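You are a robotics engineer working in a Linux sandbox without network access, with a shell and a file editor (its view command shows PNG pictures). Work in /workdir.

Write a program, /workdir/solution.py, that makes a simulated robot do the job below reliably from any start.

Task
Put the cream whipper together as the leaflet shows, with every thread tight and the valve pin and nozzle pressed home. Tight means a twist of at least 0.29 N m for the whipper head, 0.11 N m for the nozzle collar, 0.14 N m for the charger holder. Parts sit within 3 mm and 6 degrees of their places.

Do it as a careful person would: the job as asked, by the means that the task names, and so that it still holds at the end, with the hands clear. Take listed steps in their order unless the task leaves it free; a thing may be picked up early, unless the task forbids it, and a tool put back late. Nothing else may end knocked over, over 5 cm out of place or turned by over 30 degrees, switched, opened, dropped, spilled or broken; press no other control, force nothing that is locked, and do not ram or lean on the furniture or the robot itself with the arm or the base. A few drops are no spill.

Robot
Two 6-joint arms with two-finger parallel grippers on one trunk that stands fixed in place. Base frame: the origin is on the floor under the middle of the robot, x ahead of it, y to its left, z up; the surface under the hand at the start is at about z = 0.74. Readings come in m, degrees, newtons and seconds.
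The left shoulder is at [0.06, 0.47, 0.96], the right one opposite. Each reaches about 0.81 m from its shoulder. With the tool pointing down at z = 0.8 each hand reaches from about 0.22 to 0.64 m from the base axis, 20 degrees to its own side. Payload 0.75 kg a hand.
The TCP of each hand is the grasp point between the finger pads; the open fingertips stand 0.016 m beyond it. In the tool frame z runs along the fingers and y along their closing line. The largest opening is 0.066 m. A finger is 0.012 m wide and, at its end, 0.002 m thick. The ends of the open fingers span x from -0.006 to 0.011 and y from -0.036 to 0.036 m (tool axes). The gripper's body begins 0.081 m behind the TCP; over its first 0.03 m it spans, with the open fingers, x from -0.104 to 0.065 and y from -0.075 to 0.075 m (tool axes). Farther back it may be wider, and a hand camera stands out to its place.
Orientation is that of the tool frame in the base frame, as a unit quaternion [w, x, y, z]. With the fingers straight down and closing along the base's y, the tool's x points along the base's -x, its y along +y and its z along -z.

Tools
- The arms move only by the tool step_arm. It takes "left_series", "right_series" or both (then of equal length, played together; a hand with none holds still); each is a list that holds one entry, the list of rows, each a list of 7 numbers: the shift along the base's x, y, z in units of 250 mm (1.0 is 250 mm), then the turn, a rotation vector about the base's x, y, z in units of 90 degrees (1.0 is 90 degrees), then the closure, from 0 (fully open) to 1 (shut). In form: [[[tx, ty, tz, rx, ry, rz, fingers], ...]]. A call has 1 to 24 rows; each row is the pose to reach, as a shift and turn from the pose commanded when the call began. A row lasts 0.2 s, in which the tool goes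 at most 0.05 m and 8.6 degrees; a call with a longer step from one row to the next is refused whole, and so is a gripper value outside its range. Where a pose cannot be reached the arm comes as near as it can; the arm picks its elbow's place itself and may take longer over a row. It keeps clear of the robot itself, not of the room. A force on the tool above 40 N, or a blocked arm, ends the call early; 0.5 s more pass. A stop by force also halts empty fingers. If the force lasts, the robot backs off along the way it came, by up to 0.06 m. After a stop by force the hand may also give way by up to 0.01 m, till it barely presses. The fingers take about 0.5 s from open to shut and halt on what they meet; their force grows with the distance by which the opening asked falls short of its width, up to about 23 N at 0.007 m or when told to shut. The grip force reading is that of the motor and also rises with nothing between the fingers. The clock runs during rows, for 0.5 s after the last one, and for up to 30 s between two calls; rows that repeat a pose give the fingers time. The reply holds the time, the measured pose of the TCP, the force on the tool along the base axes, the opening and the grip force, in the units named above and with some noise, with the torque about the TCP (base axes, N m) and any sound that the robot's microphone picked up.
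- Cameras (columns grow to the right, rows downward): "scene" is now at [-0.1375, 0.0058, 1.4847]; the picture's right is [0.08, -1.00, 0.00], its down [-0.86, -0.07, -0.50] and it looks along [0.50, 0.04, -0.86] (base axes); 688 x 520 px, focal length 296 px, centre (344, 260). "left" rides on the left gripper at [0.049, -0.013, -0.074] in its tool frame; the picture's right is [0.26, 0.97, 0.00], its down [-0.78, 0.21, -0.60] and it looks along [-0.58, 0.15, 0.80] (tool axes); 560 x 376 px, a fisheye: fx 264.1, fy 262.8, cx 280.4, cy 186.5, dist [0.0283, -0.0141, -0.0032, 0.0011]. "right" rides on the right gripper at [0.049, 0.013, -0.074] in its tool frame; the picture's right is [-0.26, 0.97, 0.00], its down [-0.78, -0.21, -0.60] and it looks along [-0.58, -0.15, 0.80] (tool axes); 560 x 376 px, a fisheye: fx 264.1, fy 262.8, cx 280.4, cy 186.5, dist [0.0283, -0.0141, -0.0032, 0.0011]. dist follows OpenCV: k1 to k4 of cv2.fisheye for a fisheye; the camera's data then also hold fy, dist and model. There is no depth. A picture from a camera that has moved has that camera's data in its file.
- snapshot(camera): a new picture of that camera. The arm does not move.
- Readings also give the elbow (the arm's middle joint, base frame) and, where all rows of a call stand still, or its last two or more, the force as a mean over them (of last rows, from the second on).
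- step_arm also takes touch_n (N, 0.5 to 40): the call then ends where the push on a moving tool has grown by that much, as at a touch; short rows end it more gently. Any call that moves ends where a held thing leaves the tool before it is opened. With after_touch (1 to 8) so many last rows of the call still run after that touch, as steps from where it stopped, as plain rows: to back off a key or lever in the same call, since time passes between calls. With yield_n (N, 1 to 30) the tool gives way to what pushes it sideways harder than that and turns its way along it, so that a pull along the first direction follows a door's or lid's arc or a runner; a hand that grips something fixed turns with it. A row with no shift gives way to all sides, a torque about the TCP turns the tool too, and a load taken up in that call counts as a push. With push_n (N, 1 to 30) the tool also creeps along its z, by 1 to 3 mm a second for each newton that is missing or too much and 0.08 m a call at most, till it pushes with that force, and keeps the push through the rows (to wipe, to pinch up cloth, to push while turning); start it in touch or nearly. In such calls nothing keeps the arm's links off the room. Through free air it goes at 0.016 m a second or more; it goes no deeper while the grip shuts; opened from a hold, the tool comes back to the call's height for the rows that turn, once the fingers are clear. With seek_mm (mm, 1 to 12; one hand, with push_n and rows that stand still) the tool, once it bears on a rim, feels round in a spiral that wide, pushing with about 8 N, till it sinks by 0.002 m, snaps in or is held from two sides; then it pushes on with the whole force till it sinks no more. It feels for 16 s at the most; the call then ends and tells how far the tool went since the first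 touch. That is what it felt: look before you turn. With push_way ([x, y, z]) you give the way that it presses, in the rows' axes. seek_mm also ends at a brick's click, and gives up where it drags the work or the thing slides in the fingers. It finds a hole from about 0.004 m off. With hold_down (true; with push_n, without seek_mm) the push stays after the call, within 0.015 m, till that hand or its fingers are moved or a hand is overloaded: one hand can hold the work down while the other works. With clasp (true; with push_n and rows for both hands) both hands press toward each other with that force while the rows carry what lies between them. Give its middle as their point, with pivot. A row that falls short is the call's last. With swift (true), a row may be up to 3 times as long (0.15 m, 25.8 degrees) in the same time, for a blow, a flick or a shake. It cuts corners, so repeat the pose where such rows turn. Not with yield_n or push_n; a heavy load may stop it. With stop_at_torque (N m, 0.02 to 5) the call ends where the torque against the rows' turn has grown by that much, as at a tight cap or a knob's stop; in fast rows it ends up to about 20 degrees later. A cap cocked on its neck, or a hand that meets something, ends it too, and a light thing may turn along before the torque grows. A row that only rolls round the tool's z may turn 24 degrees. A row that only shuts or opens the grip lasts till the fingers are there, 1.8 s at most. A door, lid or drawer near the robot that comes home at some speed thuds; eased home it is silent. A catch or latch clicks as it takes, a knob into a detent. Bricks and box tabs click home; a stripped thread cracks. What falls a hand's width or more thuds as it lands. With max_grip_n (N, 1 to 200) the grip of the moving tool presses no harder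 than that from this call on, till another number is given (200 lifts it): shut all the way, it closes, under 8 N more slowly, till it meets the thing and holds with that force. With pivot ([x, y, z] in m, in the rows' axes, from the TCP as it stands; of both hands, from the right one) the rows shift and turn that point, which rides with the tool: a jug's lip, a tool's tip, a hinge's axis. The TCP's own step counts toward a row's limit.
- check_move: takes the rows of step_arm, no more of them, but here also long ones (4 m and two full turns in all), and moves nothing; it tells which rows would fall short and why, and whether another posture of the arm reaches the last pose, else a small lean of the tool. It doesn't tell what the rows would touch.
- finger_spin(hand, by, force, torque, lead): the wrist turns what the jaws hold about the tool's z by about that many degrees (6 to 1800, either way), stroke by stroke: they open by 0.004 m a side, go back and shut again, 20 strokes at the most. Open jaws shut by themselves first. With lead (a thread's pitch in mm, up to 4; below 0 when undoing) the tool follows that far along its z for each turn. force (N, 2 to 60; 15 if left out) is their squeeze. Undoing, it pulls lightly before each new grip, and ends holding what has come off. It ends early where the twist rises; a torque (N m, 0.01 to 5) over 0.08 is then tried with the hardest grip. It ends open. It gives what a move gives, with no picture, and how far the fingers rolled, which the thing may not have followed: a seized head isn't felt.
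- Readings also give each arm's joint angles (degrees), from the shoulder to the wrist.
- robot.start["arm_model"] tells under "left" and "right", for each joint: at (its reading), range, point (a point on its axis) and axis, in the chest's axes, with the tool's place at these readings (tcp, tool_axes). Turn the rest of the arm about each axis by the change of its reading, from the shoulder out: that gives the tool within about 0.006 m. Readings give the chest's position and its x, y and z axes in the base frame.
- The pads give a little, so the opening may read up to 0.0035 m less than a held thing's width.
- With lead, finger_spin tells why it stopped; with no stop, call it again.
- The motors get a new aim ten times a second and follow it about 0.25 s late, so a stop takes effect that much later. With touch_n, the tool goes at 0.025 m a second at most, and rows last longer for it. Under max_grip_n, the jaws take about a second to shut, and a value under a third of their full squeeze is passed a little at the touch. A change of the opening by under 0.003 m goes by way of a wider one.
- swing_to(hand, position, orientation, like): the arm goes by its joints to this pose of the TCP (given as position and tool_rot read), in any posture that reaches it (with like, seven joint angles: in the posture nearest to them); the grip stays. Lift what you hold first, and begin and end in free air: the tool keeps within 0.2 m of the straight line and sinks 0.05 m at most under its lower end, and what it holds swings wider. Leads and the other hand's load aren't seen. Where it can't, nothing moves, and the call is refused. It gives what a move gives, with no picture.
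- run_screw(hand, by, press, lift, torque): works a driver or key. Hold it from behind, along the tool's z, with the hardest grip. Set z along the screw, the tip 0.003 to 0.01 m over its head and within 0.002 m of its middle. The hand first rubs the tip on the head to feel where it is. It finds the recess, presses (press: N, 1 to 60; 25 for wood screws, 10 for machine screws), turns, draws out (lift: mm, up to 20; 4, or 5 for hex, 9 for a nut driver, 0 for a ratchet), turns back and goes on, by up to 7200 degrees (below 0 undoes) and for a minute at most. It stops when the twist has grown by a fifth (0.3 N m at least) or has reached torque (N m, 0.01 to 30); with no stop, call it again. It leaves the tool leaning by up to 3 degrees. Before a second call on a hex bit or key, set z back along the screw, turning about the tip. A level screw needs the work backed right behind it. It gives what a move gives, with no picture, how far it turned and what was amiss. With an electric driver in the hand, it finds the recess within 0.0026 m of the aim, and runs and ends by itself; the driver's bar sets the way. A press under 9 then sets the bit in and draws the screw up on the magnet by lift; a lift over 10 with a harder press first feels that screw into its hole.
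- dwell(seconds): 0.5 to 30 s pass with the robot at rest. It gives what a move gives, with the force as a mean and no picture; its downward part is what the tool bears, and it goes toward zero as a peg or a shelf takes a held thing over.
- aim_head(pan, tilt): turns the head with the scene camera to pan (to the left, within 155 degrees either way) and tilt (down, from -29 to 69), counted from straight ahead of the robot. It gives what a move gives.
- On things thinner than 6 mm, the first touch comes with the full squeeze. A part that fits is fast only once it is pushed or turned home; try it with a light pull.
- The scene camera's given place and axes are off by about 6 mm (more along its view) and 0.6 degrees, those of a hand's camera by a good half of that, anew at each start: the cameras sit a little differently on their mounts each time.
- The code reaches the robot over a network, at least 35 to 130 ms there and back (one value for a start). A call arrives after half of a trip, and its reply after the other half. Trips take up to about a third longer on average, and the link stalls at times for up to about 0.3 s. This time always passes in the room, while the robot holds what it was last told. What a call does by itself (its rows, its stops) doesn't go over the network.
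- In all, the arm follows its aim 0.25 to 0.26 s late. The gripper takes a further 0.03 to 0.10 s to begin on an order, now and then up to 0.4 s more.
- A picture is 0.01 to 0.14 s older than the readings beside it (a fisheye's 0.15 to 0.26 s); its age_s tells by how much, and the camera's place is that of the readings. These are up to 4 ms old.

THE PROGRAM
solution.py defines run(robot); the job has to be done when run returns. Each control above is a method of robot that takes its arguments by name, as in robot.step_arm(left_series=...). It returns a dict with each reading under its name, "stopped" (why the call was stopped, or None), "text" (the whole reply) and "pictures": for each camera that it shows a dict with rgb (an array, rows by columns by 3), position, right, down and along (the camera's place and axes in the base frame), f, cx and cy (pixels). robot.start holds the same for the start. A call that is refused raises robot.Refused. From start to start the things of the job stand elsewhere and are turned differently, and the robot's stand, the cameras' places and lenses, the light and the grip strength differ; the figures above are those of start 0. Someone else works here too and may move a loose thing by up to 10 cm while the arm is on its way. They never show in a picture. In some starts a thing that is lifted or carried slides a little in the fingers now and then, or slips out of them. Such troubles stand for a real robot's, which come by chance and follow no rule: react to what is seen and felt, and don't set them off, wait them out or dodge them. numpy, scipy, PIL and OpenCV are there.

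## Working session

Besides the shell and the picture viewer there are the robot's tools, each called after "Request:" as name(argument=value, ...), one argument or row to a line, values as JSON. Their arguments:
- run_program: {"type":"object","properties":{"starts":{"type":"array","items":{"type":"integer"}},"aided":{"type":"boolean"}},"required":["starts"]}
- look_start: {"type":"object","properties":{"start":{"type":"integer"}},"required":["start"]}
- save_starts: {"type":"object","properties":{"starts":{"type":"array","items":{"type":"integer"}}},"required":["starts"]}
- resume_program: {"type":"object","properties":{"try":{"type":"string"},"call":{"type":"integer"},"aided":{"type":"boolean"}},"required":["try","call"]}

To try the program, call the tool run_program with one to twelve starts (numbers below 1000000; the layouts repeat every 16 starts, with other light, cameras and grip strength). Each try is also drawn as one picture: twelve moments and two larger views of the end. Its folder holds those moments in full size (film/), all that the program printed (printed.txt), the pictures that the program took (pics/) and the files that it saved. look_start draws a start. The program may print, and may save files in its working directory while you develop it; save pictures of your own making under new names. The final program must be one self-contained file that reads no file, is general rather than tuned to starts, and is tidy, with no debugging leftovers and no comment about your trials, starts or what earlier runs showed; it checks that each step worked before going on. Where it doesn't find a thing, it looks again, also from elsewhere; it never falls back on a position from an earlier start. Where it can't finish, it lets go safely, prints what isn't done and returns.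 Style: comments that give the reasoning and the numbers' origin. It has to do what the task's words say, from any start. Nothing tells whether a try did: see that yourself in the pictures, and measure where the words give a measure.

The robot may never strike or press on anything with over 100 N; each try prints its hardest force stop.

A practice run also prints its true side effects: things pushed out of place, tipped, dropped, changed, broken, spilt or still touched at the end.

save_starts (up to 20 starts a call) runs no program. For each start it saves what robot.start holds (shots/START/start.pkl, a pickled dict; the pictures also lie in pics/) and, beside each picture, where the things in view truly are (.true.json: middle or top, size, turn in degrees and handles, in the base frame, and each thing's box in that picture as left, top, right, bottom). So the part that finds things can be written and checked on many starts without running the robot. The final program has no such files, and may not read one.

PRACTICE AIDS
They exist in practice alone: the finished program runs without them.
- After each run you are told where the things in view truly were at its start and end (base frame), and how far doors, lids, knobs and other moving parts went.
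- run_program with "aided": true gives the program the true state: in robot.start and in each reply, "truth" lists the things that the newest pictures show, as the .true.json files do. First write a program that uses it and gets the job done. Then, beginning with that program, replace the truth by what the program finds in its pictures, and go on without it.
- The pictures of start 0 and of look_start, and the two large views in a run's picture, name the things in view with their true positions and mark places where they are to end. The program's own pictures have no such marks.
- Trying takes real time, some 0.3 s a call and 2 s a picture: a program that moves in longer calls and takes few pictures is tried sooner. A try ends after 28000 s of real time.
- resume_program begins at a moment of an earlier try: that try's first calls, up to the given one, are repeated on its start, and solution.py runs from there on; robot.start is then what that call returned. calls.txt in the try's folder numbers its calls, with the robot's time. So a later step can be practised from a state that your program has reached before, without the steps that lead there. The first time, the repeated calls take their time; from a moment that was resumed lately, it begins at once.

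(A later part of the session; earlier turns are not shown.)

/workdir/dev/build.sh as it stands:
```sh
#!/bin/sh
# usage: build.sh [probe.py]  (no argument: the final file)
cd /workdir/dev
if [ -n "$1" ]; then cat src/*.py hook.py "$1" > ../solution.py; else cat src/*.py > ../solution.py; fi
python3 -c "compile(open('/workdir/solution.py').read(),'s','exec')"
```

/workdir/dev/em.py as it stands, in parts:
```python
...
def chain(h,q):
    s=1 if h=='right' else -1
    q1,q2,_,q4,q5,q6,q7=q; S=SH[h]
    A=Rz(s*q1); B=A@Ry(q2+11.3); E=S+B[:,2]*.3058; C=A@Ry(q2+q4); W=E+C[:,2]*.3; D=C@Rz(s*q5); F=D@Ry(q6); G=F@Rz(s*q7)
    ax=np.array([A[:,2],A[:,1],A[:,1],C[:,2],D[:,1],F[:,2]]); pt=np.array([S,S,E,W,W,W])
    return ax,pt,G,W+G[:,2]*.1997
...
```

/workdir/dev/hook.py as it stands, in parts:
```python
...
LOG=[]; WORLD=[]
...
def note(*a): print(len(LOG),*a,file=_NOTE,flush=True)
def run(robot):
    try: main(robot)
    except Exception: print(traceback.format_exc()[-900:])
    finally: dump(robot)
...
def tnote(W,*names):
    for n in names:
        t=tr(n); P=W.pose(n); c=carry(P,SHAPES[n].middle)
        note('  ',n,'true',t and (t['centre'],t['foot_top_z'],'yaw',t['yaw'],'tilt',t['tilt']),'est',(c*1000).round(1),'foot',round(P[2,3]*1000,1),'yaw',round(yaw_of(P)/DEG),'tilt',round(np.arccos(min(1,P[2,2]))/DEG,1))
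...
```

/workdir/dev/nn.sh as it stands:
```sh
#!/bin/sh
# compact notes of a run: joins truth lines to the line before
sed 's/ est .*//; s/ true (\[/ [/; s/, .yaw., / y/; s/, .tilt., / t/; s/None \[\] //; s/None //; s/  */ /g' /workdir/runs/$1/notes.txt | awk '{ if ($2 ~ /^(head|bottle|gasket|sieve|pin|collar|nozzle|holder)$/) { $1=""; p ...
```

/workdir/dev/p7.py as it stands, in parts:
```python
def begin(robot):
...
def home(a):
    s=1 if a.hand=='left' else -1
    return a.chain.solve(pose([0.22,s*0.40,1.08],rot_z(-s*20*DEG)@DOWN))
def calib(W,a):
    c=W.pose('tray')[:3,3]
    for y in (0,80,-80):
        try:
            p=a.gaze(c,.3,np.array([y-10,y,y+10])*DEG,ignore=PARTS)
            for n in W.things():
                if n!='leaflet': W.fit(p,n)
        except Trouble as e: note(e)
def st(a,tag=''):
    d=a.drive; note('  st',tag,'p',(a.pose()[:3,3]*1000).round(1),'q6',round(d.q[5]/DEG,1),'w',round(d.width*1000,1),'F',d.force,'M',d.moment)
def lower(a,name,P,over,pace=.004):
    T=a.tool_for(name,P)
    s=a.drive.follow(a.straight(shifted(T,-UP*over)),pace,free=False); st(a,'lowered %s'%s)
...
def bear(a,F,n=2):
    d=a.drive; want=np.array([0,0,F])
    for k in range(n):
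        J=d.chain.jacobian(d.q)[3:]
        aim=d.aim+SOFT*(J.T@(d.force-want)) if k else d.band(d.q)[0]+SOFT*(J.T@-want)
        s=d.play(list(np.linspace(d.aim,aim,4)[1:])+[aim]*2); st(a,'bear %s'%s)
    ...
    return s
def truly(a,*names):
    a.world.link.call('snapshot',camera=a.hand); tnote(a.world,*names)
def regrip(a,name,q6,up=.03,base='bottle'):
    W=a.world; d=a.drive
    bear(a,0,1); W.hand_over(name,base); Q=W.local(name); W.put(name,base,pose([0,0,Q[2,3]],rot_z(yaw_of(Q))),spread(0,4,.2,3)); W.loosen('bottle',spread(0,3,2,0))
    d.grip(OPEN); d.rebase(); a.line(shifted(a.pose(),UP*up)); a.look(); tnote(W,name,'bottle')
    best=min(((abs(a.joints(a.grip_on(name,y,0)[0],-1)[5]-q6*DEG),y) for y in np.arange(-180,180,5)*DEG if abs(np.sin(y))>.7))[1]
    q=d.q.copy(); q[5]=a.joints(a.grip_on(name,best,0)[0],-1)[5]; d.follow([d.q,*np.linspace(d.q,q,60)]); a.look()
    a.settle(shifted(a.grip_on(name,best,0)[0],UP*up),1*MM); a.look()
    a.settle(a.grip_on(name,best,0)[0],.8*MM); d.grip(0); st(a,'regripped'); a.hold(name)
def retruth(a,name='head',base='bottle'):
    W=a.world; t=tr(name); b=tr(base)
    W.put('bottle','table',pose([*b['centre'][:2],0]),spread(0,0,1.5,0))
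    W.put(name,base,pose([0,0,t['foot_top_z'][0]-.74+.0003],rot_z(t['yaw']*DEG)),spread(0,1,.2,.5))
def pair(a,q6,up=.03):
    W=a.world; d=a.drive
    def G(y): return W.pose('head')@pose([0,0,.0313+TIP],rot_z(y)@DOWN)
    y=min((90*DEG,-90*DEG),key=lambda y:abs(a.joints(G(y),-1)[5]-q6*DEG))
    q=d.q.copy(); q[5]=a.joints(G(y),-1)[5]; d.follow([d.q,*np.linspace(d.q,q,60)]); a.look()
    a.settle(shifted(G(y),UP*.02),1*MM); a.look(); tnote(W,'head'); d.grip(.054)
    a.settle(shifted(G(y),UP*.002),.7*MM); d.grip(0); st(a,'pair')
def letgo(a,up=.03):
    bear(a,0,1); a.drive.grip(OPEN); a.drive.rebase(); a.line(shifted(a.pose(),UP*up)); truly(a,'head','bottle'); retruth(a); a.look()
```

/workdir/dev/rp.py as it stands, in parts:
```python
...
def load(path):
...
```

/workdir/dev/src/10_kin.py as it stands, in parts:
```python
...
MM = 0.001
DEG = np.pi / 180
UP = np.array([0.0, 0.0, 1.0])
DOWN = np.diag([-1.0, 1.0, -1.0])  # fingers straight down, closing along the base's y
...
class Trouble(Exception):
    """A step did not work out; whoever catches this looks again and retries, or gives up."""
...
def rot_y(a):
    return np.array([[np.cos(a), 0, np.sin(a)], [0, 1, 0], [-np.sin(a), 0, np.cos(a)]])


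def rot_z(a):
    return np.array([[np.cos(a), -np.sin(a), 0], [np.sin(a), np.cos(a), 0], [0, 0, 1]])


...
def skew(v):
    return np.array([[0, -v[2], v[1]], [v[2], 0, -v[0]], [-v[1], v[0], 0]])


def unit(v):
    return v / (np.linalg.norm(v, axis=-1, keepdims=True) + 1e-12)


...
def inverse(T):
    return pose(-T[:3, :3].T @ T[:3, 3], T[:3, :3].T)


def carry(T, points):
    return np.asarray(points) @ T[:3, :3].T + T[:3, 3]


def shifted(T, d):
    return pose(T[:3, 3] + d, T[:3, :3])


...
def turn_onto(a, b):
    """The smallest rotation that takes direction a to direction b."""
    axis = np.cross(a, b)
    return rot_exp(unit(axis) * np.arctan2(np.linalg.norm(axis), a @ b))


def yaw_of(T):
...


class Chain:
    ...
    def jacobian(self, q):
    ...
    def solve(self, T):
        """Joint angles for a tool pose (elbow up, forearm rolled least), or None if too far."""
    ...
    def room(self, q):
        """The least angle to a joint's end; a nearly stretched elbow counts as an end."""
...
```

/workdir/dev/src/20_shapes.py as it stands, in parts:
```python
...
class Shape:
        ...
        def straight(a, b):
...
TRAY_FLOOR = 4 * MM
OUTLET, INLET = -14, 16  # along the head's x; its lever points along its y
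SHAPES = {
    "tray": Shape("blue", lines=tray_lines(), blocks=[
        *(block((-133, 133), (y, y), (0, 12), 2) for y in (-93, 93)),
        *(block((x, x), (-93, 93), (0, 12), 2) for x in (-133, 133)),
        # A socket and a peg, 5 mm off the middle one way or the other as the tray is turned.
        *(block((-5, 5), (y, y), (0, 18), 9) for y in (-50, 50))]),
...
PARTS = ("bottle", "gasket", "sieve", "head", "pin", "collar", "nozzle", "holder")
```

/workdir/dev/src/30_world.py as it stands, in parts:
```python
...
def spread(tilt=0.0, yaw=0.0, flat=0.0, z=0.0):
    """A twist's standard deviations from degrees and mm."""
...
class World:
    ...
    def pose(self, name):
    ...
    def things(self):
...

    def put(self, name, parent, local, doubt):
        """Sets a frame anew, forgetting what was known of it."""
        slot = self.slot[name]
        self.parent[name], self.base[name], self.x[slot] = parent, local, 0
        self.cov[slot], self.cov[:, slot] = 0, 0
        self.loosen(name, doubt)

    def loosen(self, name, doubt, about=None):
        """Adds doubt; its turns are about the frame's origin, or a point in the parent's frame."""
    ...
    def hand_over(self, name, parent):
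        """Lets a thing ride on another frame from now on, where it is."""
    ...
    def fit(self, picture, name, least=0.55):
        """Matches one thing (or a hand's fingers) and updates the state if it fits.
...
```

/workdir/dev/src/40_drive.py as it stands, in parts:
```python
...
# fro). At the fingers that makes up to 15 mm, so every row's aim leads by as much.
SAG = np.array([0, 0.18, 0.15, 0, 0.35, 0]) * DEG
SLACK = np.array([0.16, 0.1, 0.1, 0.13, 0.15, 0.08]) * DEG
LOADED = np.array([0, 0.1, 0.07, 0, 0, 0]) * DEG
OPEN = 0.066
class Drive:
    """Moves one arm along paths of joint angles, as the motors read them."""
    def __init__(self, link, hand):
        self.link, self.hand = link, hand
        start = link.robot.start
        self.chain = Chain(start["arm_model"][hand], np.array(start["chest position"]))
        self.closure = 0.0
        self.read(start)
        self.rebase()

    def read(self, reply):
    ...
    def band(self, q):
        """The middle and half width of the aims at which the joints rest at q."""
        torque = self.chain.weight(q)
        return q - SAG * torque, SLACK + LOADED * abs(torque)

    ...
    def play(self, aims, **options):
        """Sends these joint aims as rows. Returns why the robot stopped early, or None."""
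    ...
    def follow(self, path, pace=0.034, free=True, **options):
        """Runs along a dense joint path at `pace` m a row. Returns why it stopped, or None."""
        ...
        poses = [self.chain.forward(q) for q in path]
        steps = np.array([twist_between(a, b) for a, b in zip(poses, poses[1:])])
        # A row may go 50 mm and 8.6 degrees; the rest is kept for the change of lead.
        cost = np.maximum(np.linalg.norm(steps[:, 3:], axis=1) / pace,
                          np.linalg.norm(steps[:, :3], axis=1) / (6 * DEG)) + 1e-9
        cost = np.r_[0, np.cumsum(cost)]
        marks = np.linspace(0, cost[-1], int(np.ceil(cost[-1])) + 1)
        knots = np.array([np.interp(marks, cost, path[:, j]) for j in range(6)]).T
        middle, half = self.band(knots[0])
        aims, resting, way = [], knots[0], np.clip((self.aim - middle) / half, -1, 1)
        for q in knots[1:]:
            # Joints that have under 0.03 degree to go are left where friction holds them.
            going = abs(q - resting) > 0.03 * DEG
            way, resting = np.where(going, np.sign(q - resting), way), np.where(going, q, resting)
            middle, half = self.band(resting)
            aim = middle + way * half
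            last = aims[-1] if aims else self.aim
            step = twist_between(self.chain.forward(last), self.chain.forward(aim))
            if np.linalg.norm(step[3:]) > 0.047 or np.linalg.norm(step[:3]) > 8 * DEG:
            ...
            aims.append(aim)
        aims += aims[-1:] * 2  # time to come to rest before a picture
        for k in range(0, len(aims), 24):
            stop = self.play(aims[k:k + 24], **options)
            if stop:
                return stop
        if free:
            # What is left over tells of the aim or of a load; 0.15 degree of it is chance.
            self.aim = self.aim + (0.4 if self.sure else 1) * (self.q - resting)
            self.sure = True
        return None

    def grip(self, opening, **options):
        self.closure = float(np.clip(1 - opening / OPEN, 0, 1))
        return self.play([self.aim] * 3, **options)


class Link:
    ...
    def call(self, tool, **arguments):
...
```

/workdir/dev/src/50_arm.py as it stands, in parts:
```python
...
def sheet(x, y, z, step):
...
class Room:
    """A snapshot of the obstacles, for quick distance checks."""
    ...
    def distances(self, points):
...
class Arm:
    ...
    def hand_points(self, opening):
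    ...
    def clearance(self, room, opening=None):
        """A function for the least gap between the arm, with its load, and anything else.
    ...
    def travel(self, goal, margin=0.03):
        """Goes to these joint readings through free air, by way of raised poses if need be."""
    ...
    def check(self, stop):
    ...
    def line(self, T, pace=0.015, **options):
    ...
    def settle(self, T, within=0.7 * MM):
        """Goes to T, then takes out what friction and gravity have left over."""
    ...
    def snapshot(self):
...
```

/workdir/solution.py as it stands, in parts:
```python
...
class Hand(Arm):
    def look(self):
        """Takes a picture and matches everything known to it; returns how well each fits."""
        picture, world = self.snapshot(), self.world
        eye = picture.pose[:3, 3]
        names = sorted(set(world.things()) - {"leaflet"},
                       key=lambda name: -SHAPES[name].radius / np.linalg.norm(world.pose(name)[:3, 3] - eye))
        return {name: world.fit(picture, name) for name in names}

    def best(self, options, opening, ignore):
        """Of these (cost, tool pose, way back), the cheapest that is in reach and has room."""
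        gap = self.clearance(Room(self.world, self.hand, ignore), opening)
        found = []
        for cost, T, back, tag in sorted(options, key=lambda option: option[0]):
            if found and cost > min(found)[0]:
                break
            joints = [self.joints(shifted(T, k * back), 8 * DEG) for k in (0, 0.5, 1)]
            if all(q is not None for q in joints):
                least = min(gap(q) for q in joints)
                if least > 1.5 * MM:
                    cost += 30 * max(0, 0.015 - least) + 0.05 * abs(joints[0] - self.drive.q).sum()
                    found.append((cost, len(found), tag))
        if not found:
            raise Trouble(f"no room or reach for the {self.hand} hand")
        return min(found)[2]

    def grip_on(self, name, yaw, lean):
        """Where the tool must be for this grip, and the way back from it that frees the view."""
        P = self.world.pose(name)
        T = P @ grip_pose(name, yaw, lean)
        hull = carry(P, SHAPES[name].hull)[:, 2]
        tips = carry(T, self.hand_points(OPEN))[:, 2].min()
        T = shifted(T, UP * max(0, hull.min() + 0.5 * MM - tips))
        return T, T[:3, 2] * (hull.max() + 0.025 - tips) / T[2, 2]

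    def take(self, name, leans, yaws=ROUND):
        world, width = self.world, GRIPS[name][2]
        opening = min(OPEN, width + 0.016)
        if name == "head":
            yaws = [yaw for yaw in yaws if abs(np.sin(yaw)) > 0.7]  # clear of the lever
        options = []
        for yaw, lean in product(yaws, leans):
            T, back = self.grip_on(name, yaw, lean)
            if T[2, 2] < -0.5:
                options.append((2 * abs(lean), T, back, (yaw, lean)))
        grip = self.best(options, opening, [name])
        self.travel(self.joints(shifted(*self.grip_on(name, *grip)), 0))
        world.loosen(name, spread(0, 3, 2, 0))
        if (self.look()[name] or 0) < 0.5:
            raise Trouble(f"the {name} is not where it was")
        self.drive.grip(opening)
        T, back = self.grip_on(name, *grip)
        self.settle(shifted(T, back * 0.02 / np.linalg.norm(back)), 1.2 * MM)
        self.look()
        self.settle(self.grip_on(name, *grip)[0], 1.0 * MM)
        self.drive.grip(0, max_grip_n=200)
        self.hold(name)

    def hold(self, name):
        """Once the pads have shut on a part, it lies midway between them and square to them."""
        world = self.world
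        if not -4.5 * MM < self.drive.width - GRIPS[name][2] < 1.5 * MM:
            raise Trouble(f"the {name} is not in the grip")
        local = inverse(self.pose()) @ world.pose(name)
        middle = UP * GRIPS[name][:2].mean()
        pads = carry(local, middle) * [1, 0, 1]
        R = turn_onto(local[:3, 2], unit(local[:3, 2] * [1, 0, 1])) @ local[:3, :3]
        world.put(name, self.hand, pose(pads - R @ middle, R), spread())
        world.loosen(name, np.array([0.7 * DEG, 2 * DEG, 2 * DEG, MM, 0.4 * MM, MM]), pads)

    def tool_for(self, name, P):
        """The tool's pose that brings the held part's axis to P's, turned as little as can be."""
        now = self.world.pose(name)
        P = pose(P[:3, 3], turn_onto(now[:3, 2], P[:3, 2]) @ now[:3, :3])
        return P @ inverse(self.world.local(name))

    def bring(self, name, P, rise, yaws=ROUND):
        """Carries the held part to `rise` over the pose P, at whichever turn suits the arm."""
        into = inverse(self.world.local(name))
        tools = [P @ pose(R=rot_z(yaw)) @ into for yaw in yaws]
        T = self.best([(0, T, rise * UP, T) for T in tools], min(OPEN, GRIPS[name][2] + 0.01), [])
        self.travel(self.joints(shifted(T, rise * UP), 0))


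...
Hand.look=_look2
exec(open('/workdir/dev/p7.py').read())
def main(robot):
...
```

```bash
cd /workdir; dev/nn.sh 015_start3 | grep -v 'look\|bear' | sed 's/ p \[[^]]*\]//; s/| bottle.*892/| b/' | tail -32
```

```text
29 st roll ['stops so far: 1, the hardest at 41 N'] q6 -21.1 w 42.9 F [-1.9 -0.3 21.8] M [-0.14 0.26 0.13] | head [.439, -.411, .905], .928 y121.0 t0) | b y54.0 t0)
31 st roll ['stops so far: 1, the hardest at 41 N'] q6 -1.0 w 42.9 F [-0.1 -0.1 24.2] M [-0.06 0.33 0.1 ] | head [.439, -0.41, .905], .928 y101.0 t0) | b y54.0 t0)
33 st roll ['stops so far: 1, the hardest at 41 N'] q6 19.1 w 42.9 F [-1.5 -1.2 22.5] M [-0.15 -0.04 0.08] | head [.439, -.409, .905], .927 y81.0 t0) | b y54.0 t0)
35 st roll ['stops so far: 1, the hardest at 41 N'] q6 39.0 w 42.9 F [-0.8 -0.1 24.9] M [-0.36 0.25 0.13] | head [.439, -.408, .905], .927 y61.0 t0) | b y54.0 t0)
37 st roll ['stops so far: 1, the hardest at 41 N'] q6 59.0 w 42.9 F [ 0.3 -0.4 23.9] M [-0.35 0.42 0.06] | head [0.44, -.407, .905], .927 y41.0 t0) | b y54.0 t0)
39 st roll ['stops so far: 1, the hardest at 41 N'] q6 79.1 w 42.9 F [-2.5 -1. 23.5] M [-0.24 0.29 0.09] | head [.441, -.406, .905], .927 y21.0 t0) | b y54.0 t0)
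41 st roll ['stops so far: 1, the hardest at 41 N'] q6 99.6 w 42.9 F [-5.2 -0.7 23.6] M [0.12 0.08 0.07] | head [.442, -.406, .904], .927 y1.0 t0) | b y54.0 t0)
43 st roll ['stops so far: 1, the hardest at 41 N'] q6 119.2 w 42.9 F [-5.5 -1.2 23.3] M [-0.04 0.25 0.12] | head [.443, -.406, .904], .927 y-19.0 t0) | b y54.0 t0)
45 st roll ['stops so far: 1, the hardest at 41 N'] q6 139.1 w 42.9 F [-2.8 0.2 24.8] M [-0.08 0.4 0.09] | head [.444, -.406, .904], .927 y-39.0 t0) | b y54.0 t0)
47 st roll ['stops so far: 1, the hardest at 41 N'] q6 159.1 w 42.9 F [-4.7 -1.1 22.4] M [ 0.06 -0.14 0.08] | head [.445, -.407, .904], .927 y-59.0 t0) | b y54.0 t0)
68 st pair q6 -20.1 w 43.4 F [6.4 1.1 1.1] M [-0.19 0.13 0.01]
68 MARK t1 334
72 st roll ['stops so far: 1, the hardest at 41 N'] q6 -0.5 w 43.4 F [-0.9 -0.6 21.9] M [0.09 0.09 0.05] | head [.445, -.408, .904], .927 y-79.0 t0) | b y54.0 t0)
74 st roll ['stops so far: 1, the hardest at 41 N'] q6 19.2 w 43.4 F [ 0. 0.1 21.9] M [0.15 0.08 0.13] | head [.445, -.409, .904], .927 y-98.0 t0) | b y54.0 t0)
76 st roll ['stops so far: 1, the hardest at 41 N'] q6 39.3 w 43.4 F [-1.9 -1.4 21.9] M [ 0.06 -0.04 0.05] | head [.445, -0.41, .904], .926 y-119.0 t0) | b y53.0 t0)
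78 st roll ['stops so far: 1, the hardest at 41 N'] q6 59.2 w 43.4 F [ 0.5 -1.1 23.1] M [ 0.01 -0.03 0.07] | head [.444, -.411, .904], .926 y-139.0 t0) | b y53.0 t0)
80 st roll ['stops so far: 1, the hardest at 41 N'] q6 79.2 w 43.4 F [-3.3 -1.6 24.3] M [-0.09 0. 0.07] | head [.443, -.412, .904], .926 y-159.0 t0) | b y53.0 t0)
82 st roll ['stops so far: 1, the hardest at 41 N'] q6 99.0 w 43.4 F [-2. -0.7 23.4] M [-0.1 -0.03 0.1 ] | head [.443, -.412, .904], .926 y-178.0 t0) | b y53.0 t0)
84 st roll ['stops so far: 1, the hardest at 41 N'] q6 118.9 w 43.4 F [-2.5 -0.7 25.7] M [-0.21 -0.04 0.12] | head [.442, -.411, .903], .926 y162.0 t0) | b y53.0 t0)
86 st roll ['stops so far: 1, the hardest at 41 N'] q6 139.3 w 43.4 F [-2.3 -0.7 21.7] M [ 0.12 -0.27 0.01] | head [.441, -.411, .903], .926 y141.0 t0) | b y53.0 t0)
88 st roll ['stops so far: 1, the hardest at 41 N'] q6 159.4 w 43.4 F [-3.8 -0.7 23.4] M [-0.03 0.06 0.05] | head [.441, -0.41, .903], .926 y121.0 t0) | b y53.0 t0)
106 st pair q6 -20.5 w 43.2 F [-3.6 0.1 0.8] M [ 0.1 0.06 -0.04]
106 MARK t2 372
110 st roll ['stops so far: 1, the hardest at 41 N'] q6 -1.2 w 43.2 F [ 1.7 -0.8 24.3] M [0.15 0.27 0.08] | head [.439, -.409, .903], .926 y102.0 t0) | b y53.0 t0)
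112 st roll ['stops so far: 1, the hardest at 41 N'] q6 18.6 w 43.2 F [ 1.8 0.2 25. ] M [0.13 0.21 0.14] | head [.439, -.408, .903], .925 y82.0 t0) | b y53.0 t0)
114 st roll ['stops so far: 1, the hardest at 41 N'] q6 38.8 w 43.2 F [ 1.5 -1.4 24.2] M [0.17 0.03 0.08] | head [0.44, -.407, .903], .925 y62.0 t0) | b y53.0 t0)
116 st roll ['stops so far: 1, the hardest at 41 N'] q6 58.8 w 43.2 F [-0.2 -1.3 24.5] M [ 0.22 -0.02 0.13] | head [0.44, -.406, .903], .925 y42.0 t0) | b y53.0 t0)
118 st roll ['stops so far: 1, the hardest at 41 N'] q6 78.7 w 43.2 F [-0.2 -0.7 22.2] M [ 0.14 -0.22 0.08] | head [.441, -.406, .903], .925 y22.0 t0) | b y53.0 t0)
120 st roll ['stops so far: 1, the hardest at 41 N'] q6 98.7 w 43.2 F [ 1.6 -0.4 23.5] M [ 0.12 -0.01 0.03] | head [.442, -.405, .903], .925 y2.0 t0) | b y52.0 t0)
122 st roll ['stops so far: 1, the hardest at 41 N'] q6 118.5 w 43.2 F [-0.4 -0.6 21.6] M [ 0.05 -0.08 0.06] | head [.443, -.406, .902], .925 y-18.0 t0) | b y52.0 t0
124 st roll ['stops so far: 1, the hardest at 41 N'] q6 138.5 w 43.2 F [ 2.4 -0.3 23.9] M [0.13 0.32 0.05] | head [.444, -.406, .902], .925 y-38.0 t0) | b y52.0 t0)
126 st roll ['stops so far: 1, the hardest at 41 N'] q6 158.4 w 43.2 F [-0.6 -0.9 22.1] M [0.15 0.05 0.09] | head [.445, -.407, .902], .925 y-58.0 t0) | b y52.0 t0)
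```

```bash
cd /workdir; dev/nn.sh 015_start3 300 | head -18; python3 - <<'E' 2>/dev/null
import pickle
D=pickle.load(open('runs/015_start3/log.pkl','rb'))
for i,e in enumerate(D['log'][:8]):
    print(i+1,e['tool'],e['r'].get('stopped'),[l for l in e['r']['text'].split('\n') if not l.startswith(('left_','right','chest','head pan','time'))])
E
```

```text
1 st bear p [ 471.9 -391.7 948.1] q6 -66.2 w 0.0 F [-2.9 0.7 1. ] M [-0.05 -0.12 0. ]
2 st bear p [ 466.1 -392.7 932.5] q6 -66.2 w 0.0 F [1.2 0.4 1.7] M [-0.03 -0.06 -0.02]
3 st bear p [ 465.6 -392.8 930.5] q6 -66.2 w 0.0 F [ 6.6 1.4 21.7] M [-0.16 0.17 0.02]
4 st roll ['stops so far: 1, the hardest at 41 N'] p [ 463.6 -392.9 931.2] q6 130.0 w 0.0 F [-5.2 -1.8 18.4] M [ 0.1 -0.16 0.05]
5 st bear p [ 474.6 -391.1 958.6] q6 108.4 w 0.0 F [ 0.9 -0.7 -3.4] M [ 0.09 -0.09 -0.03] | head [0.44, -.411, .905], .928 y141.0 t0) | bottle [.442, -.409, .816], .892 y54.0 t0)
9 look right {'head': 0.79, 'gasket': 0.61, 'bottle': 0.88}
12 look right {'head': 0.91, 'pin': 0.89}
18 look right {'head': 0.75, 'bottle': 0.92, 'pin': 0.8} | head [0.44, -.411, .905], .928 y141.0 t0)
25 st pair p [ 442.7 -409.9 933.9] q6 -40.3 w 42.9 F [-3.3 0.4 -0.4] M [-0.15 0. -0.01]
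25 MARK t0 291
26 st bear p [ 442.5 -409.6 931.8] q6 -40.2 w 42.9 F [ 4.8 0.3 13. ] M [-0.08 0.12 0.03]
27 st bear p [ 442.8 -409.6 931.4] q6 -40.2 w 42.9 F [ 2.8 0.5 24.4] M [-0.06 0.21 0.01]
28 st bear p [ 442.8 -409.6 931.4] q6 -40.2 w 42.9 F [-3.8 0. 22.7] M [ 0. 0.05 -0.04]
29 st roll ['stops so far: 1, the hardest at 41 N'] p [ 443. -409.9 931.3] q6 -21.1 w 42.9 F [-1.9 -0.3 21.8] M [-0.14 0.26 0.13] | head [.439, -.411, .905], .928 y121.0 t0) | bottle [.442, -.409, .816], .892 y54.0 t0)
31 st roll ['stops so far: 1, the hardest at 41 N'] p [ 443. -410.6 931.1] q6 -1.0 w 42.9 F [-0.1 -0.1 24.2] M [-0.06 0.33 0.1 ] | head [.439, -0.41, .905], .928 y101.0 t0) | bottle [.442, -.409, .816], .892 y54.0 t0)
33 st roll ['stops so far: 1, the hardest at 41 N'] p [ 443.1 -411.1 931. ] q6 19.1 w 42.9 F [-1.5 -1.2 22.5] M [-0.15 -0.04 0.08] | head [.439, -.409, .905], .927 y81.0 t0) | bottle [.442, -.409, .816], .892 y54.0 t0)
35 st roll ['stops so far: 1, the hardest at 41 N'] p [ 443. -411.3 930.7] q6 39.0 w 42.9 F [-0.8 -0.1 24.9] M [-0.36 0.25 0.13] | head [.439, -.408, .905], .927 y61.0 t0) | bottle [.442, -.409, .816], .892 y54.0 t0)
1 step_arm None ['stops so far: 1, the hardest at 41 N']
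2 step_arm None ['stops so far: 1, the hardest at 41 N']
3 step_arm None ['stops so far: 1, the hardest at 41 N']
4 step_arm None ['stops so far: 1, the hardest at 41 N']
5 step_arm None ['stops so far: 1, the hardest at 41 N']
6 step_arm None ['stops so far: 1, the hardest at 41 N']
7 step_arm None ['stops so far: 1, the hardest at 41 N']
8 snapshot None ['taken']
```

```bash
cd /workdir/dev
python3 - <<'E'
s=open('src/40_drive.py').read()
s=s.replace('''SAG = np.array([0, 0.18, 0.15, 0, 0.35, 0]) * DEG
SLACK = np.array([0.16, 0.1, 0.1, 0.13, 0.15, 0.08]) * DEG''','''SAG = np.array([0.16, 0.18, 0.15, 0.35, 0.35, 0.35]) * DEG
SLACK = np.array([0.16, 0.15, 0.1, 0.1, 0.1, 0.06]) * DEG''')
s=s.replace('''        self.closure = 0.0
''','''        self.closure, self.slack = 0.0, SLACK.copy()
''')
s=s.replace("SLACK + LOADED * abs(torque)","self.slack + LOADED * abs(torque)")
s=s.replace('''        middle, half = self.band(knots[0])
        aims, resting, way = [], knots[0], np.clip((self.aim - middle) / half, -1, 1)
''','''        aims, resting, way = [], knots[0], np.zeros(6)
''')
s=s.replace('''            self.aim = self.aim + (0.4 if self.sure else 1) * (self.q - resting)
''','''            over = self.q - resting
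            self.aim = self.aim + (0.4 if self.sure else 1) * over
            self.slack = np.clip(self.slack - 0.1 * self.sure * way * over, 0.3 * SLACK, 2 * SLACK)
''')
s=s.replace('''    def grip(self, opening''','''    def bear(self, push, times=1):
        """Presses straight down with this force.

        A lower aim alone would not do: the elbow gives way, and about half as much again would
        push sideways and tip the bottle. So each joint gets the aim that its torque needs.
        """
        for _ in range(times):
            torques = self.chain.jacobian(self.q)[3:].T @ (self.force - push * UP)
            aim = self.aim + SAG * torques
            stop = self.play([*np.linspace(self.aim, aim, 4)[1:], aim, aim])
            if stop:
                raise Trouble(f"the {self.hand} arm was stopped: {stop}")

    def roll(self, angle, pace, **options):
        """Turns the fingers alone, clockwise as seen from behind them, by `pace` a row."""
        aim = self.aim + np.r_[np.zeros(5), self.chain.sign * angle]
        return self.play(np.linspace(self.aim, aim, 1 + int(np.ceil(abs(angle) / pace)))[1:], **options)

    def grip(self, opening''')
open('src/40_drive.py','w').write(s)
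E
cat > src/60_hands.py <<'E'


# ---------------------------------------------------------------------------------------------
# Taking a part, setting it down, fitting it and turning it.
# ---------------------------------------------------------------------------------------------

TIP = 16.5 * MM  # the fingertips stand this far beyond the TCP
ROUND = np.arange(-180, 180, 15) * DEG
LEANS = np.array([0, 15, -15, 30, -30, 45, -45]) * DEG


class Grip:
    """A way to hold a part: the pads lie on it from `low` to `high`, `width` apart (mm)."""

    def __init__(self, name, low, high, width, yaws=ROUND):
        self.name, self.yaws = name, yaws
        self.low, self.high, self.width = low * MM, high * MM, width * MM
        self.middle = UP * (self.low + self.high) / 2
        self.opening = min(OPEN, self.width + 14 * MM)

    def tool(self, yaw, lean):
        """The tool's pose in the part's frame: the pads are always square to the part's axis."""
        R = rot_z(yaw) @ DOWN @ rot_y(lean)
        return pose(self.middle - R[:, 2] * (TIP - (self.high - self.low) / 2), R)


GRIPS = {grip.name: grip for grip in (
    Grip("bottle", 140, 151, 47.5), Grip("gasket", 0.5, 7.4, 59.4), Grip("sieve", 24, 31, 46.6),
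    Grip("head", 10, 29, 60, ROUND[abs(np.sin(ROUND)) > 0.7]),  # clear of the lever
    Grip("pin", 12, 21, 12), Grip("collar", 14, 27, 24), Grip("nozzle", 3, 12.6, 18.4),
    Grip("holder", 62, 78, 24.8))}
# Across outlet and inlet, with the fingertips on the head's top: this grip can press down hard.
CROWN = Grip("head", 32.5, 41.7, 44, np.array([-90, 90]) * DEG)


class Hand(Arm):
    held = None  # the grip in which a part is held

    def look(self):
        """Takes a picture and matches everything known to it; returns how well each fits."""
        picture, world = self.snapshot(), self.world
        eye = picture.pose[:3, 3]
        names = sorted(set(world.things()) - {"leaflet"},
                       key=lambda name: -SHAPES[name].radius / np.linalg.norm(world.pose(name)[:3, 3] - eye))
        return {name: world.fit(picture, name) for name in names}

    def best(self, options, opening, ignore):
        """Of these (cost, tool pose, way back, tag), the cheapest that is in reach and has room."""
        gap = self.clearance(Room(self.world, self.hand, ignore), opening)
        found = []
        for cost, T, back, tag in sorted(options, key=lambda option: option[0]):
            if found and cost > min(found)[0]:
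                break
            joints = [self.joints(shifted(T, k * back), 8 * DEG) for k in (0, 0.5, 1)]
            if all(q is not None for q in joints):
                least = min(gap(q) for q in joints)
                if least > 1.5 * MM:
                    cost += 30 * max(0, 0.015 - least) + 0.05 * abs(joints[0] - self.drive.q).sum()
                    found.append((cost, len(found), tag))
        if not found:
            raise Trouble(f"no room or reach for the {self.hand} hand")
        return min(found)[2]

    def grip_pose(self, grip, yaw, lean):
        """Where the tool must be for this grip, and the way back from it that frees the view."""
        P = self.world.pose(grip.name)
        T = P @ grip.tool(yaw, lean)
        hull = carry(P, SHAPES[grip.name].hull)[:, 2]
        tips = carry(T, self.hand_points(OPEN))[:, 2].min()
        T = shifted(T, UP * max(0, hull.min() + 0.5 * MM - tips))
        return T, T[:3, 2] * (hull.max() + 0.02 - tips) / T[2, 2]

    def plan(self, grip, leans):
        options = []
        for way in product(grip.yaws, leans):
            T, back = self.grip_pose(grip, *way)
            if T[2, 2] < -0.5:
                options.append((2 * abs(way[1]), T, back, way))
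        return self.best(options, grip.opening, [grip.name])

    def take(self, grip, way):
        """Comes from above, looks twice on the way and shuts the fingers on the part."""
        world, name = self.world, grip.name
        self.travel(self.joints(shifted(*self.grip_pose(grip, *way)), 0))
        world.loosen(world.lowest(name), spread(0, 3, 2, 0))
        if (self.look()[name] or 0) < 0.5:
            raise Trouble(f"the {name} is not where it was")
        self.drive.grip(grip.opening)
        T, back = self.grip_pose(grip, *way)
        self.settle(shifted(T, back * (1 - 0.015 / np.linalg.norm(back))), 1.2 * MM)
        self.look()
        self.settle(self.grip_pose(grip, *way)[0], 1.0 * MM)
        self.drive.grip(0)
        self.held = grip
        self.feel()

    def feel(self):
        # The pads give by up to 3.5 mm.
        if not -4.5 * MM < self.drive.width - self.held.width < 1.5 * MM:
            raise Trouble(f"the {self.held.name} is not in the grip")

    def lift(self):
        """Once the pads have shut on a part, it lies midway between them and square to them."""
        world, grip = self.world, self.held
        local = inverse(self.pose()) @ world.pose(grip.name)
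        pads = carry(local, grip.middle) * [1, 0, 1]
        R = turn_onto(local[:3, 2], unit(local[:3, 2] * [1, 0, 1])) @ local[:3, :3]
        world.put(grip.name, self.hand, pose(pads - R @ grip.middle, R), spread())
        world.loosen(grip.name, np.array([0.7 * DEG, 2 * DEG, 2 * DEG, MM, 0.4 * MM, MM]), pads)
        self.line(shifted(self.pose(), 0.025 * UP))
        self.look()
        self.feel()

    def tool_for(self, P):
        """The tool's pose that brings the held part's axis to P's, turned as little as can be."""
        now = self.world.pose(self.held.name)
        P = pose(P[:3, 3], turn_onto(now[:3, 2], P[:3, 2]) @ now[:3, :3])
        return P @ inverse(self.world.local(self.held.name))

    def bring(self, P, rise, cost=lambda T: 0):
        """Carries the held part to `rise` over the pose P, at whichever turn suits the arm."""
        into = inverse(self.world.local(self.held.name))
        tools = [P @ pose(R=rot_z(yaw)) @ into for yaw in ROUND]
        T = self.best([(cost(T), T, rise * UP, T) for T in tools], self.held.opening, [])
        self.travel(self.joints(shifted(T, rise * UP), 0))
        self.feel()

    def dip(self, P, above, below):
        """Takes the held part's foot down through P, which is a rim, within about 0.3 mm.

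        Every joint that moves adds some 0.6 mm of chance. So the base and the wrist first take
        out the sideways error one by one, and then the shoulder alone makes the way down.
        """
        drive, T = self.drive, self.tool_for(P)
        through = self.straight(T)[-1]
        lever = np.linalg.norm((T[:3, 3] - self.chain.shoulder)[:2])
        start = shifted(T, self.chain.jacobian(through)[3:, 1] * -above / lever)
        self.settle(start, 1.2 * MM)
        foot = self.world.local(self.held.name)[:3, 3]
        for _ in range(8):
            J, here = self.chain.jacobian(drive.q), self.pose()
            J = J[3:] - skew(here[:3, :3] @ foot) @ J[:3]
            turns = np.linalg.solve(J[:, [0, 1, 4]], P[:3, 3] - carry(here, foot)) * [1, 0, 1]
            turns *= abs(turns) * np.linalg.norm(J[:, [0, 1, 4]], axis=0) > 0.3 * MM
            if not turns.any():
                break
            self.check(drive.follow([drive.q, drive.q + [turns[0], 0, 0, 0, turns[2], 0]]))
        depth = carry(self.pose(), foot)[2] - P[2, 3] + below
        self.check(drive.follow([drive.q, drive.q + np.eye(6)[1] * depth / lever], 0.003, False))

    def lower(self, P):
        """Lowers the held part toward P in short steps, till it is there or rests on something."""
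        for _ in range(20):
            height = self.world.pose(self.held.name)[2, 3] - P[2, 3]
            step = min(height + 1.5 * MM, 5 * MM)
            self.line(self.tool_for(shifted(P, UP * (height - step))), 0.003, free=False)
            left = self.world.pose(self.held.name)[2, 3] - P[2, 3]
            if left < 0.5 * MM or height - left < 0.25 * step:
                break
        return left

    def let_go(self):
        """Takes the load off, opens a little and draws back till the part is in view."""
        grip, self.held = self.held, None
        self.drive.bear(0)
        self.drive.grip(min(OPEN, grip.width + 10 * MM))
        T = self.pose()
        self.line(shifted(T, -T[:3, 2] * (SHAPES[grip.name].height - grip.low + 0.018)))
        self.drive.grip(OPEN)
E
python3 - <<'E'
s=open('/workdir/dev/src/30_world.py').read()
s=s.replace('''    def put(self''','''    def lowest(self, name):
        """The thing that stands on the table and bears this one."""
        return name if self.parent[name] not in SHAPES else self.lowest(self.parent[name])

    def put(self''')
open('/workdir/dev/src/30_world.py','w').write(s)
s=open('/workdir/dev/p7.py').read()
s=s[:s.index('def lower(')]
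s+='''
def truly(a,*names):
    a.world.link.call('snapshot',camera=a.hand); tnote(a.world,*names)
SEATS=dict(gasket=('bottle',0,152,130),sieve=('bottle',0,152,128),head=('bottle',0,160,144),pin=('head',OUTLET,41.7,30),collar=('head',OUTLET,54,33),nozzle=('collar',0,39,28),holder=('head',INLET,45,33))
def stand(a,spot):
    W=a.world; name=a.held.name
    P=pose([*spot,W.pose('table')[2,3]]); a.bring(P,.025); a.look(); left=a.lower(P); Q=W.pose(name)
    W.put(name,'table',pose([*Q[:2,3],0],rot_z(yaw_of(Q))),spread(0,3,1.5,0)); a.let_go(); a.look(); note('stood',name,round(left*1000,1)); tnote(W,name)
def fetch(A,name,spot):
    R,Lh=A['right'],A['left']; g=CROWN if name=='head' else GRIPS[name]
    try: way=R.plan(g,[0] if name in('head','collar','holder') else LEANS[:5])
    except Trouble:
        Lh.take(GRIPS[name],Lh.plan(GRIPS[name],LEANS)); Lh.lift(); stand(Lh,spot); Lh.travel(home(Lh)); way=R.plan(g,[0])
    R.take(g,way); R.lift(); st(R,'lifted'); tnote(R.world,name)
def seat(a,name):
    W=a.world; base,off,rim,z=SEATS[name]; tgt=lambda z: pose(carry(W.pose(base),[off*MM,0,z*MM]))
    a.bring(tgt(rim),.03,lambda T:abs(a.joints(T,-9)[5]+150*DEG) if name in('head','collar','holder') and a.joints(T,-9) is not None else 0); W.loosen('bottle',spread(0,1,1,0)); a.look()
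    a.settle(a.tool_for(tgt(rim+10)),1.5*MM); a.look()
    a.dip(tgt(rim),.004,.004); st(a,'dipped'); truly(a,name); left=a.lower(tgt(z)); st(a,'lowered %.1f'%(left*1000)); truly(a,name,base)
def attach(a,name):
    W=a.world; base,off,rim,z=SEATS[name]; Q=inverse(W.pose(base))@W.pose(name)
    W.put(name,base,pose([off*MM,0,Q[2,3]],rot_z(yaw_of(Q))),spread(.3,3,.3,2)); W.loosen('bottle',spread(0,3,1.5,0))
def screw(a,name,push,limit):
    W=a.world; d=a.drive; g=a.held; total=0
    for s in range(12):
        d.bear(push,3); st(a,'bear'); ms=[]; q0=d.q[5]; end=min(168*DEG,q0+(180 if name=='head' else 400)*DEG); tight=False
        if W.parent[name]!=a.hand: W.hand_over(name,a.hand)
        while d.q[5]<end-3*DEG and not tight:
            d.roll(min(15*DEG,end-d.q[5]),8*DEG); ms.append(d.moment[2]); tight=d.moment[2]>limit
        total+=d.q[5]-q0; note('stroke',s,round(total/DEG),np.array(ms)); st(a); truly(a,name,'bottle')
        if tight:
            for k in range(10):
                d.roll(3*DEG,1.5*DEG); st(a,'more'); truly(a,name,'bottle')
                if d.moment[2]>2.2*limit: break
            note(LOG[-2]['r']['text'].split('head pan')[1])
        attach(a,name); a.let_go(); a.look()
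        if tight: return
        def q6(y):
            q=a.joints(a.grip_pose(g,y,0)[0]); return 9 if q is None else q[5]
        y=min(g.yaws,key=lambda y:abs(q6(y)+(100 if name=='head' else 150)*DEG))
        q=d.q.copy(); q[5]=q6(y); d.follow(np.linspace(d.q,q,60)); a.take(g,(y,0))
def press(a,name):
    for F in (6,10,14,18,22):
        a.drive.bear(F,2); st(a,'press %d %s'%(F,LOG[-1]['r']['text'].split('head pan')[1][20:]+LOG[-2]['r']['text'].split('head pan')[1][20:])); truly(a,name)
'''
open('/workdir/dev/p7.py','w').write(s)
E
cat > e8.py <<'E'
exec(open('/workdir/dev/p7.py').read())
def main(robot):
    L,W,A=begin(robot); R=A['right']; spot=(.30,-.14)
    calib(W,A['left']); A['left'].travel(home(A['left'])); calib(W,R)
    g=GRIPS['bottle']; R.take(g,R.plan(g,[0])); R.lift(); stand(R,(.44,-.43))
    for name in PARTS[1:]:
        note('=====',name)
        if name in('collar','nozzle'):
            b='pin' if name=='collar' else 'collar'; SEATS['collar']=('head',OUTLET,W.local('pin')[2,3]*1000+22,33)
        fetch(A,name,spot); seat(R,name)
        if name in('head','collar','holder'): screw(R,name,*dict(head=(25,.2),collar=(10,.1),holder=(10,.11))[name])
        else:
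            if name in('pin','nozzle'): press(R,name)
            attach(R,name); R.let_go(); R.look(); tnote(W,name)
        R.travel(home(R))
E
./build.sh e8.py
```

```text
(no output)
```

Request:
run_program(
  starts=[12,8],
  aided=true,
)

```text
start 12: the program ran to its end; ended at 6 s after 4 calls; force stops 0; side effects: none; picture: runs/016_start12/film.png
truly, at the start (base frame, m): whipper bottle middle [0.301, -0.149, 0.816], turned -129.0 degrees; neck gasket middle [0.362, 0.114, 0.748], turned 75.0 degrees; neck sieve middle [0.411, 0.015, 0.76], turned -52.0 degrees; whipper head middle [0.529, 0.097, 0.762], turned -79.0 degrees; valve pin middle [0.342, -0.265, 0.751], turned -176.0 degrees; nozzle collar middle [0.28, -0.054, 0.763], turned -119.0 degrees; piping nozzle middle [0.309, -0.251, 0.755], turned -18.0 degrees; charger holder middle [0.434, -0.247, 0.783], turned -22.0 degrees; cream whipper leaflet middle [0.579, -0.189, 0.873], turned -92.0 degrees
truly, at the end (base frame, m): whipper bottle middle [0.301, -0.149, 0.816], turned -129.0 degrees; neck gasket middle [0.362, 0.114, 0.748], turned 75.0 degrees; neck sieve middle [0.411, 0.015, 0.76], turned -52.0 degrees; whipper head middle [0.529, 0.097, 0.762], turned -79.0 degrees; valve pin middle [0.342, -0.265, 0.751], turned -176.0 degrees; nozzle collar middle [0.28, -0.054, 0.763], turned -119.0 degrees; piping nozzle middle [0.309, -0.251, 0.755], turned -18.0 degrees; charger holder middle [0.434, -0.247, 0.783], turned -22.0 degrees
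Traceback (most recent call last):
  File "solution.py", line 1202, in run
    try: main(robot)
         ~~~~^^^^^^^
  File "solution.py", line 1234, in main
    calib(W,A['left']); A['left'].travel(home(A['left'])); calib(W,R)
    ~~~~~^^^^^^^^^^^^^
  File "<string>", line 15, in calib
  File "solution.py", line 509, in pose
    return self.frame(name)[0]
           ~~~~~~~~~~^^^^^^
  File "solution.py", line 502, in frame
    above, J = self.frame(self.parent[name])
                          ~~~~~~~~~~~^^^^^^
KeyError: 'tray'

start 8: the program ran to its end; ended at 99 s after 57 calls; force stops 0; side effects: whipper gasket is still touched; picture: runs/016_start8/film.png
truly, at the start (base frame, m): whipper bottle middle [0.363, -0.199, 0.816], turned 92.0 degrees; neck gasket middle [0.517, 0.265, 0.744], turned -133.0 degrees; neck sieve middle [0.342, 0.265, 0.756], turned 106.0 degrees; whipper head middle [0.515, -0.009, 0.766], turned -62.0 degrees; valve pin middle [0.356, -0.112, 0.751], turned -158.0 degrees; nozzle collar middle [0.446, -0.234, 0.76], turned 47.0 degrees; piping nozzle middle [0.399, -0.012, 0.759], turned -23.0 degrees; charger holder middle [0.52, -0.107, 0.783], turned 166.0 degrees; cream whipper parts tray middle [0.46, 0.08, 0.749], turned -90.0 degrees; cream whipper leaflet middle [0.703, -0.225, 0.873], turned -95.0 degrees
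truly, at the end (base frame, m): whipper bottle middle [0.44, -0.428, 0.816], turned 60.0 degrees; neck gasket middle [0.518, 0.265, 0.772], turned -133.0 degrees; neck sieve middle [0.342, 0.265, 0.756], turned 106.0 degrees; whipper head middle [0.515, -0.009, 0.766], turned -62.0 degrees; valve pin middle [0.356, -0.112, 0.751], turned -158.0 degrees; nozzle collar middle [0.446, -0.234, 0.76], turned 47.0 degrees; piping nozzle middle [0.399, -0.012, 0.759], turned -23.0 degrees; charger holder middle [0.52, -0.107, 0.783], turned 166.0 degrees; cream whipper parts tray middle [0.46, 0.08, 0.749], turned -90.0 degrees; cream whipper leaflet middle [0.703, -0.225, 0.873], turned -95.0 degrees
ons, grip.opening, [grip.name])
           ~~~~~~~~~^^^^^^^^^^^^^^^^^^^^^^^^^^^^^^^^^^^^
  File "solution.py", line 1059, in best
    raise Trouble(f"no room or reach for the {self.hand} hand")
<run_path>.Trouble: no room or reach for the right hand

During handling of the above exception, another exception occurred:

Traceback (most recent call last):
  File "solution.py", line 1202, in run
    try: main(robot)
         ~~~~^^^^^^^
  File "solution.py", line 1240, in main
    fetch(A,name,spot); seat(R,name)
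    ~~~~~^^^^^^^^^^^^^
  File "<string>", line 36, in fetch
  File "<string>", line 30, in stand
  File "solution.py", line 1122, in bring
    T = self.best([(cost(T), T, rise * UP, T) for T in tools], self.held.opening, [])
  File "solution.py", line 1059, in best
    raise Trouble(f"no room or reach for the {self.hand} hand")
<run_path>.Trouble: no room or reach for the left hand
```

```bash
cd /workdir/dev; python3 - <<'E'
s=open('src/60_hands.py').read()
old=s[s.index('    def bring('):s.index('    def dip(')]
s=s.replace(old,'''    def placing(self, grip, tool, P, rise, cost=lambda T: 0):
        """The tool's pose that has a part, held with `tool`, at P, turned as suits the arm."""
        tools = [P @ pose(R=rot_z(yaw)) @ tool for yaw in ROUND]
        return self.best([(cost(T), T, rise * UP, T) for T in tools], grip.opening, [grip.name])

    def bring(self, P, rise, cost=lambda T: 0):
        T = self.placing(self.held, inverse(self.world.local(self.held.name)), P, rise, cost)
        self.travel(self.joints(shifted(T, rise * UP), 0))
        self.feel()

''')
open('src/60_hands.py','w').write(s)
s=open('p7.py').read()
old=s[s.index('def stand('):s.index('def seat(')]
s=s.replace(old,'''def ground(W,p):
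    t=carry(inverse(W.pose('tray')),[*p[:2],0]); return TRAY_FLOOR*(abs(t[0])<.133 and abs(t[1])<.093)
def stand(a,spot):
    W=a.world; name=a.held.name; z=ground(W,spot)
    P=pose([*spot[:2],W.pose('table')[2,3]+z]); a.bring(P,.025); a.look(); left=a.lower(P); Q=W.pose(name)
    W.put(name,'table',pose([*Q[:2,3],z],rot_z(yaw_of(Q))),spread(0,3,1.5,0)); a.let_go(); a.look(); note('stood',name,round(left*1000,1)); tnote(W,name)
def spots(A,name):
    W=A['left'].world; r=SHAPES[name].radius; P=sheet((.25,.5),(-.25,.1),(.748,.748),.01)
    P=P[(P[:,0]>W.pose('tray')[0,3]-.17+r)&(np.linalg.norm((P-A['right'].chain.shoulder)[:,:2],axis=1)<.555)]
    room=Room(W,'left',[name]).distances(P)-r; cost=np.linalg.norm((P-A['left'].chain.shoulder)[:,:2],axis=1)-2*np.minimum(room,.035)
    return [P[k] for k in np.argsort(cost) if room[k]>.012]
def ferry(A,name):
    Lh=A['left']; W=Lh.world; g=GRIPS[name]
    for spot in spots(A,name)[:40:3]:
        P=pose([*spot[:2],.74+ground(W,spot)]); leans=[]
        for l in LEANS:
            try: Lh.placing(g,g.tool(0,l),P,.035); leans.append(l)
            except Trouble: pass
        try: way=Lh.plan(g,leans)
        except Trouble: continue
        note('ferry',name,spot,np.array(way)/DEG); Lh.take(g,way); Lh.lift(); tnote(W,name); stand(Lh,spot); Lh.travel(home(Lh)); return
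    raise Trouble('no ferry')
def fetch(A,name,spot):
    R,Lh=A['right'],A['left']; g=CROWN if name=='head' else GRIPS[name]
    try: way=R.plan(g,[0] if name in('head','collar','holder') else LEANS[:3])
    except Trouble:
        ferry(A,name); way=R.plan(g,[0])
    R.take(g,way); R.lift(); st(R,'lifted'); tnote(R.world,name)
''')
open('p7.py','w').write(s)
E
sed -i "s/except Exception: print(traceback.format_exc()\[-900:\])/except Exception as e: note(traceback.format_exc()); print(repr(e)[:200])/" hook.py; ./build.sh e8.py
```

```text
(no output)
```

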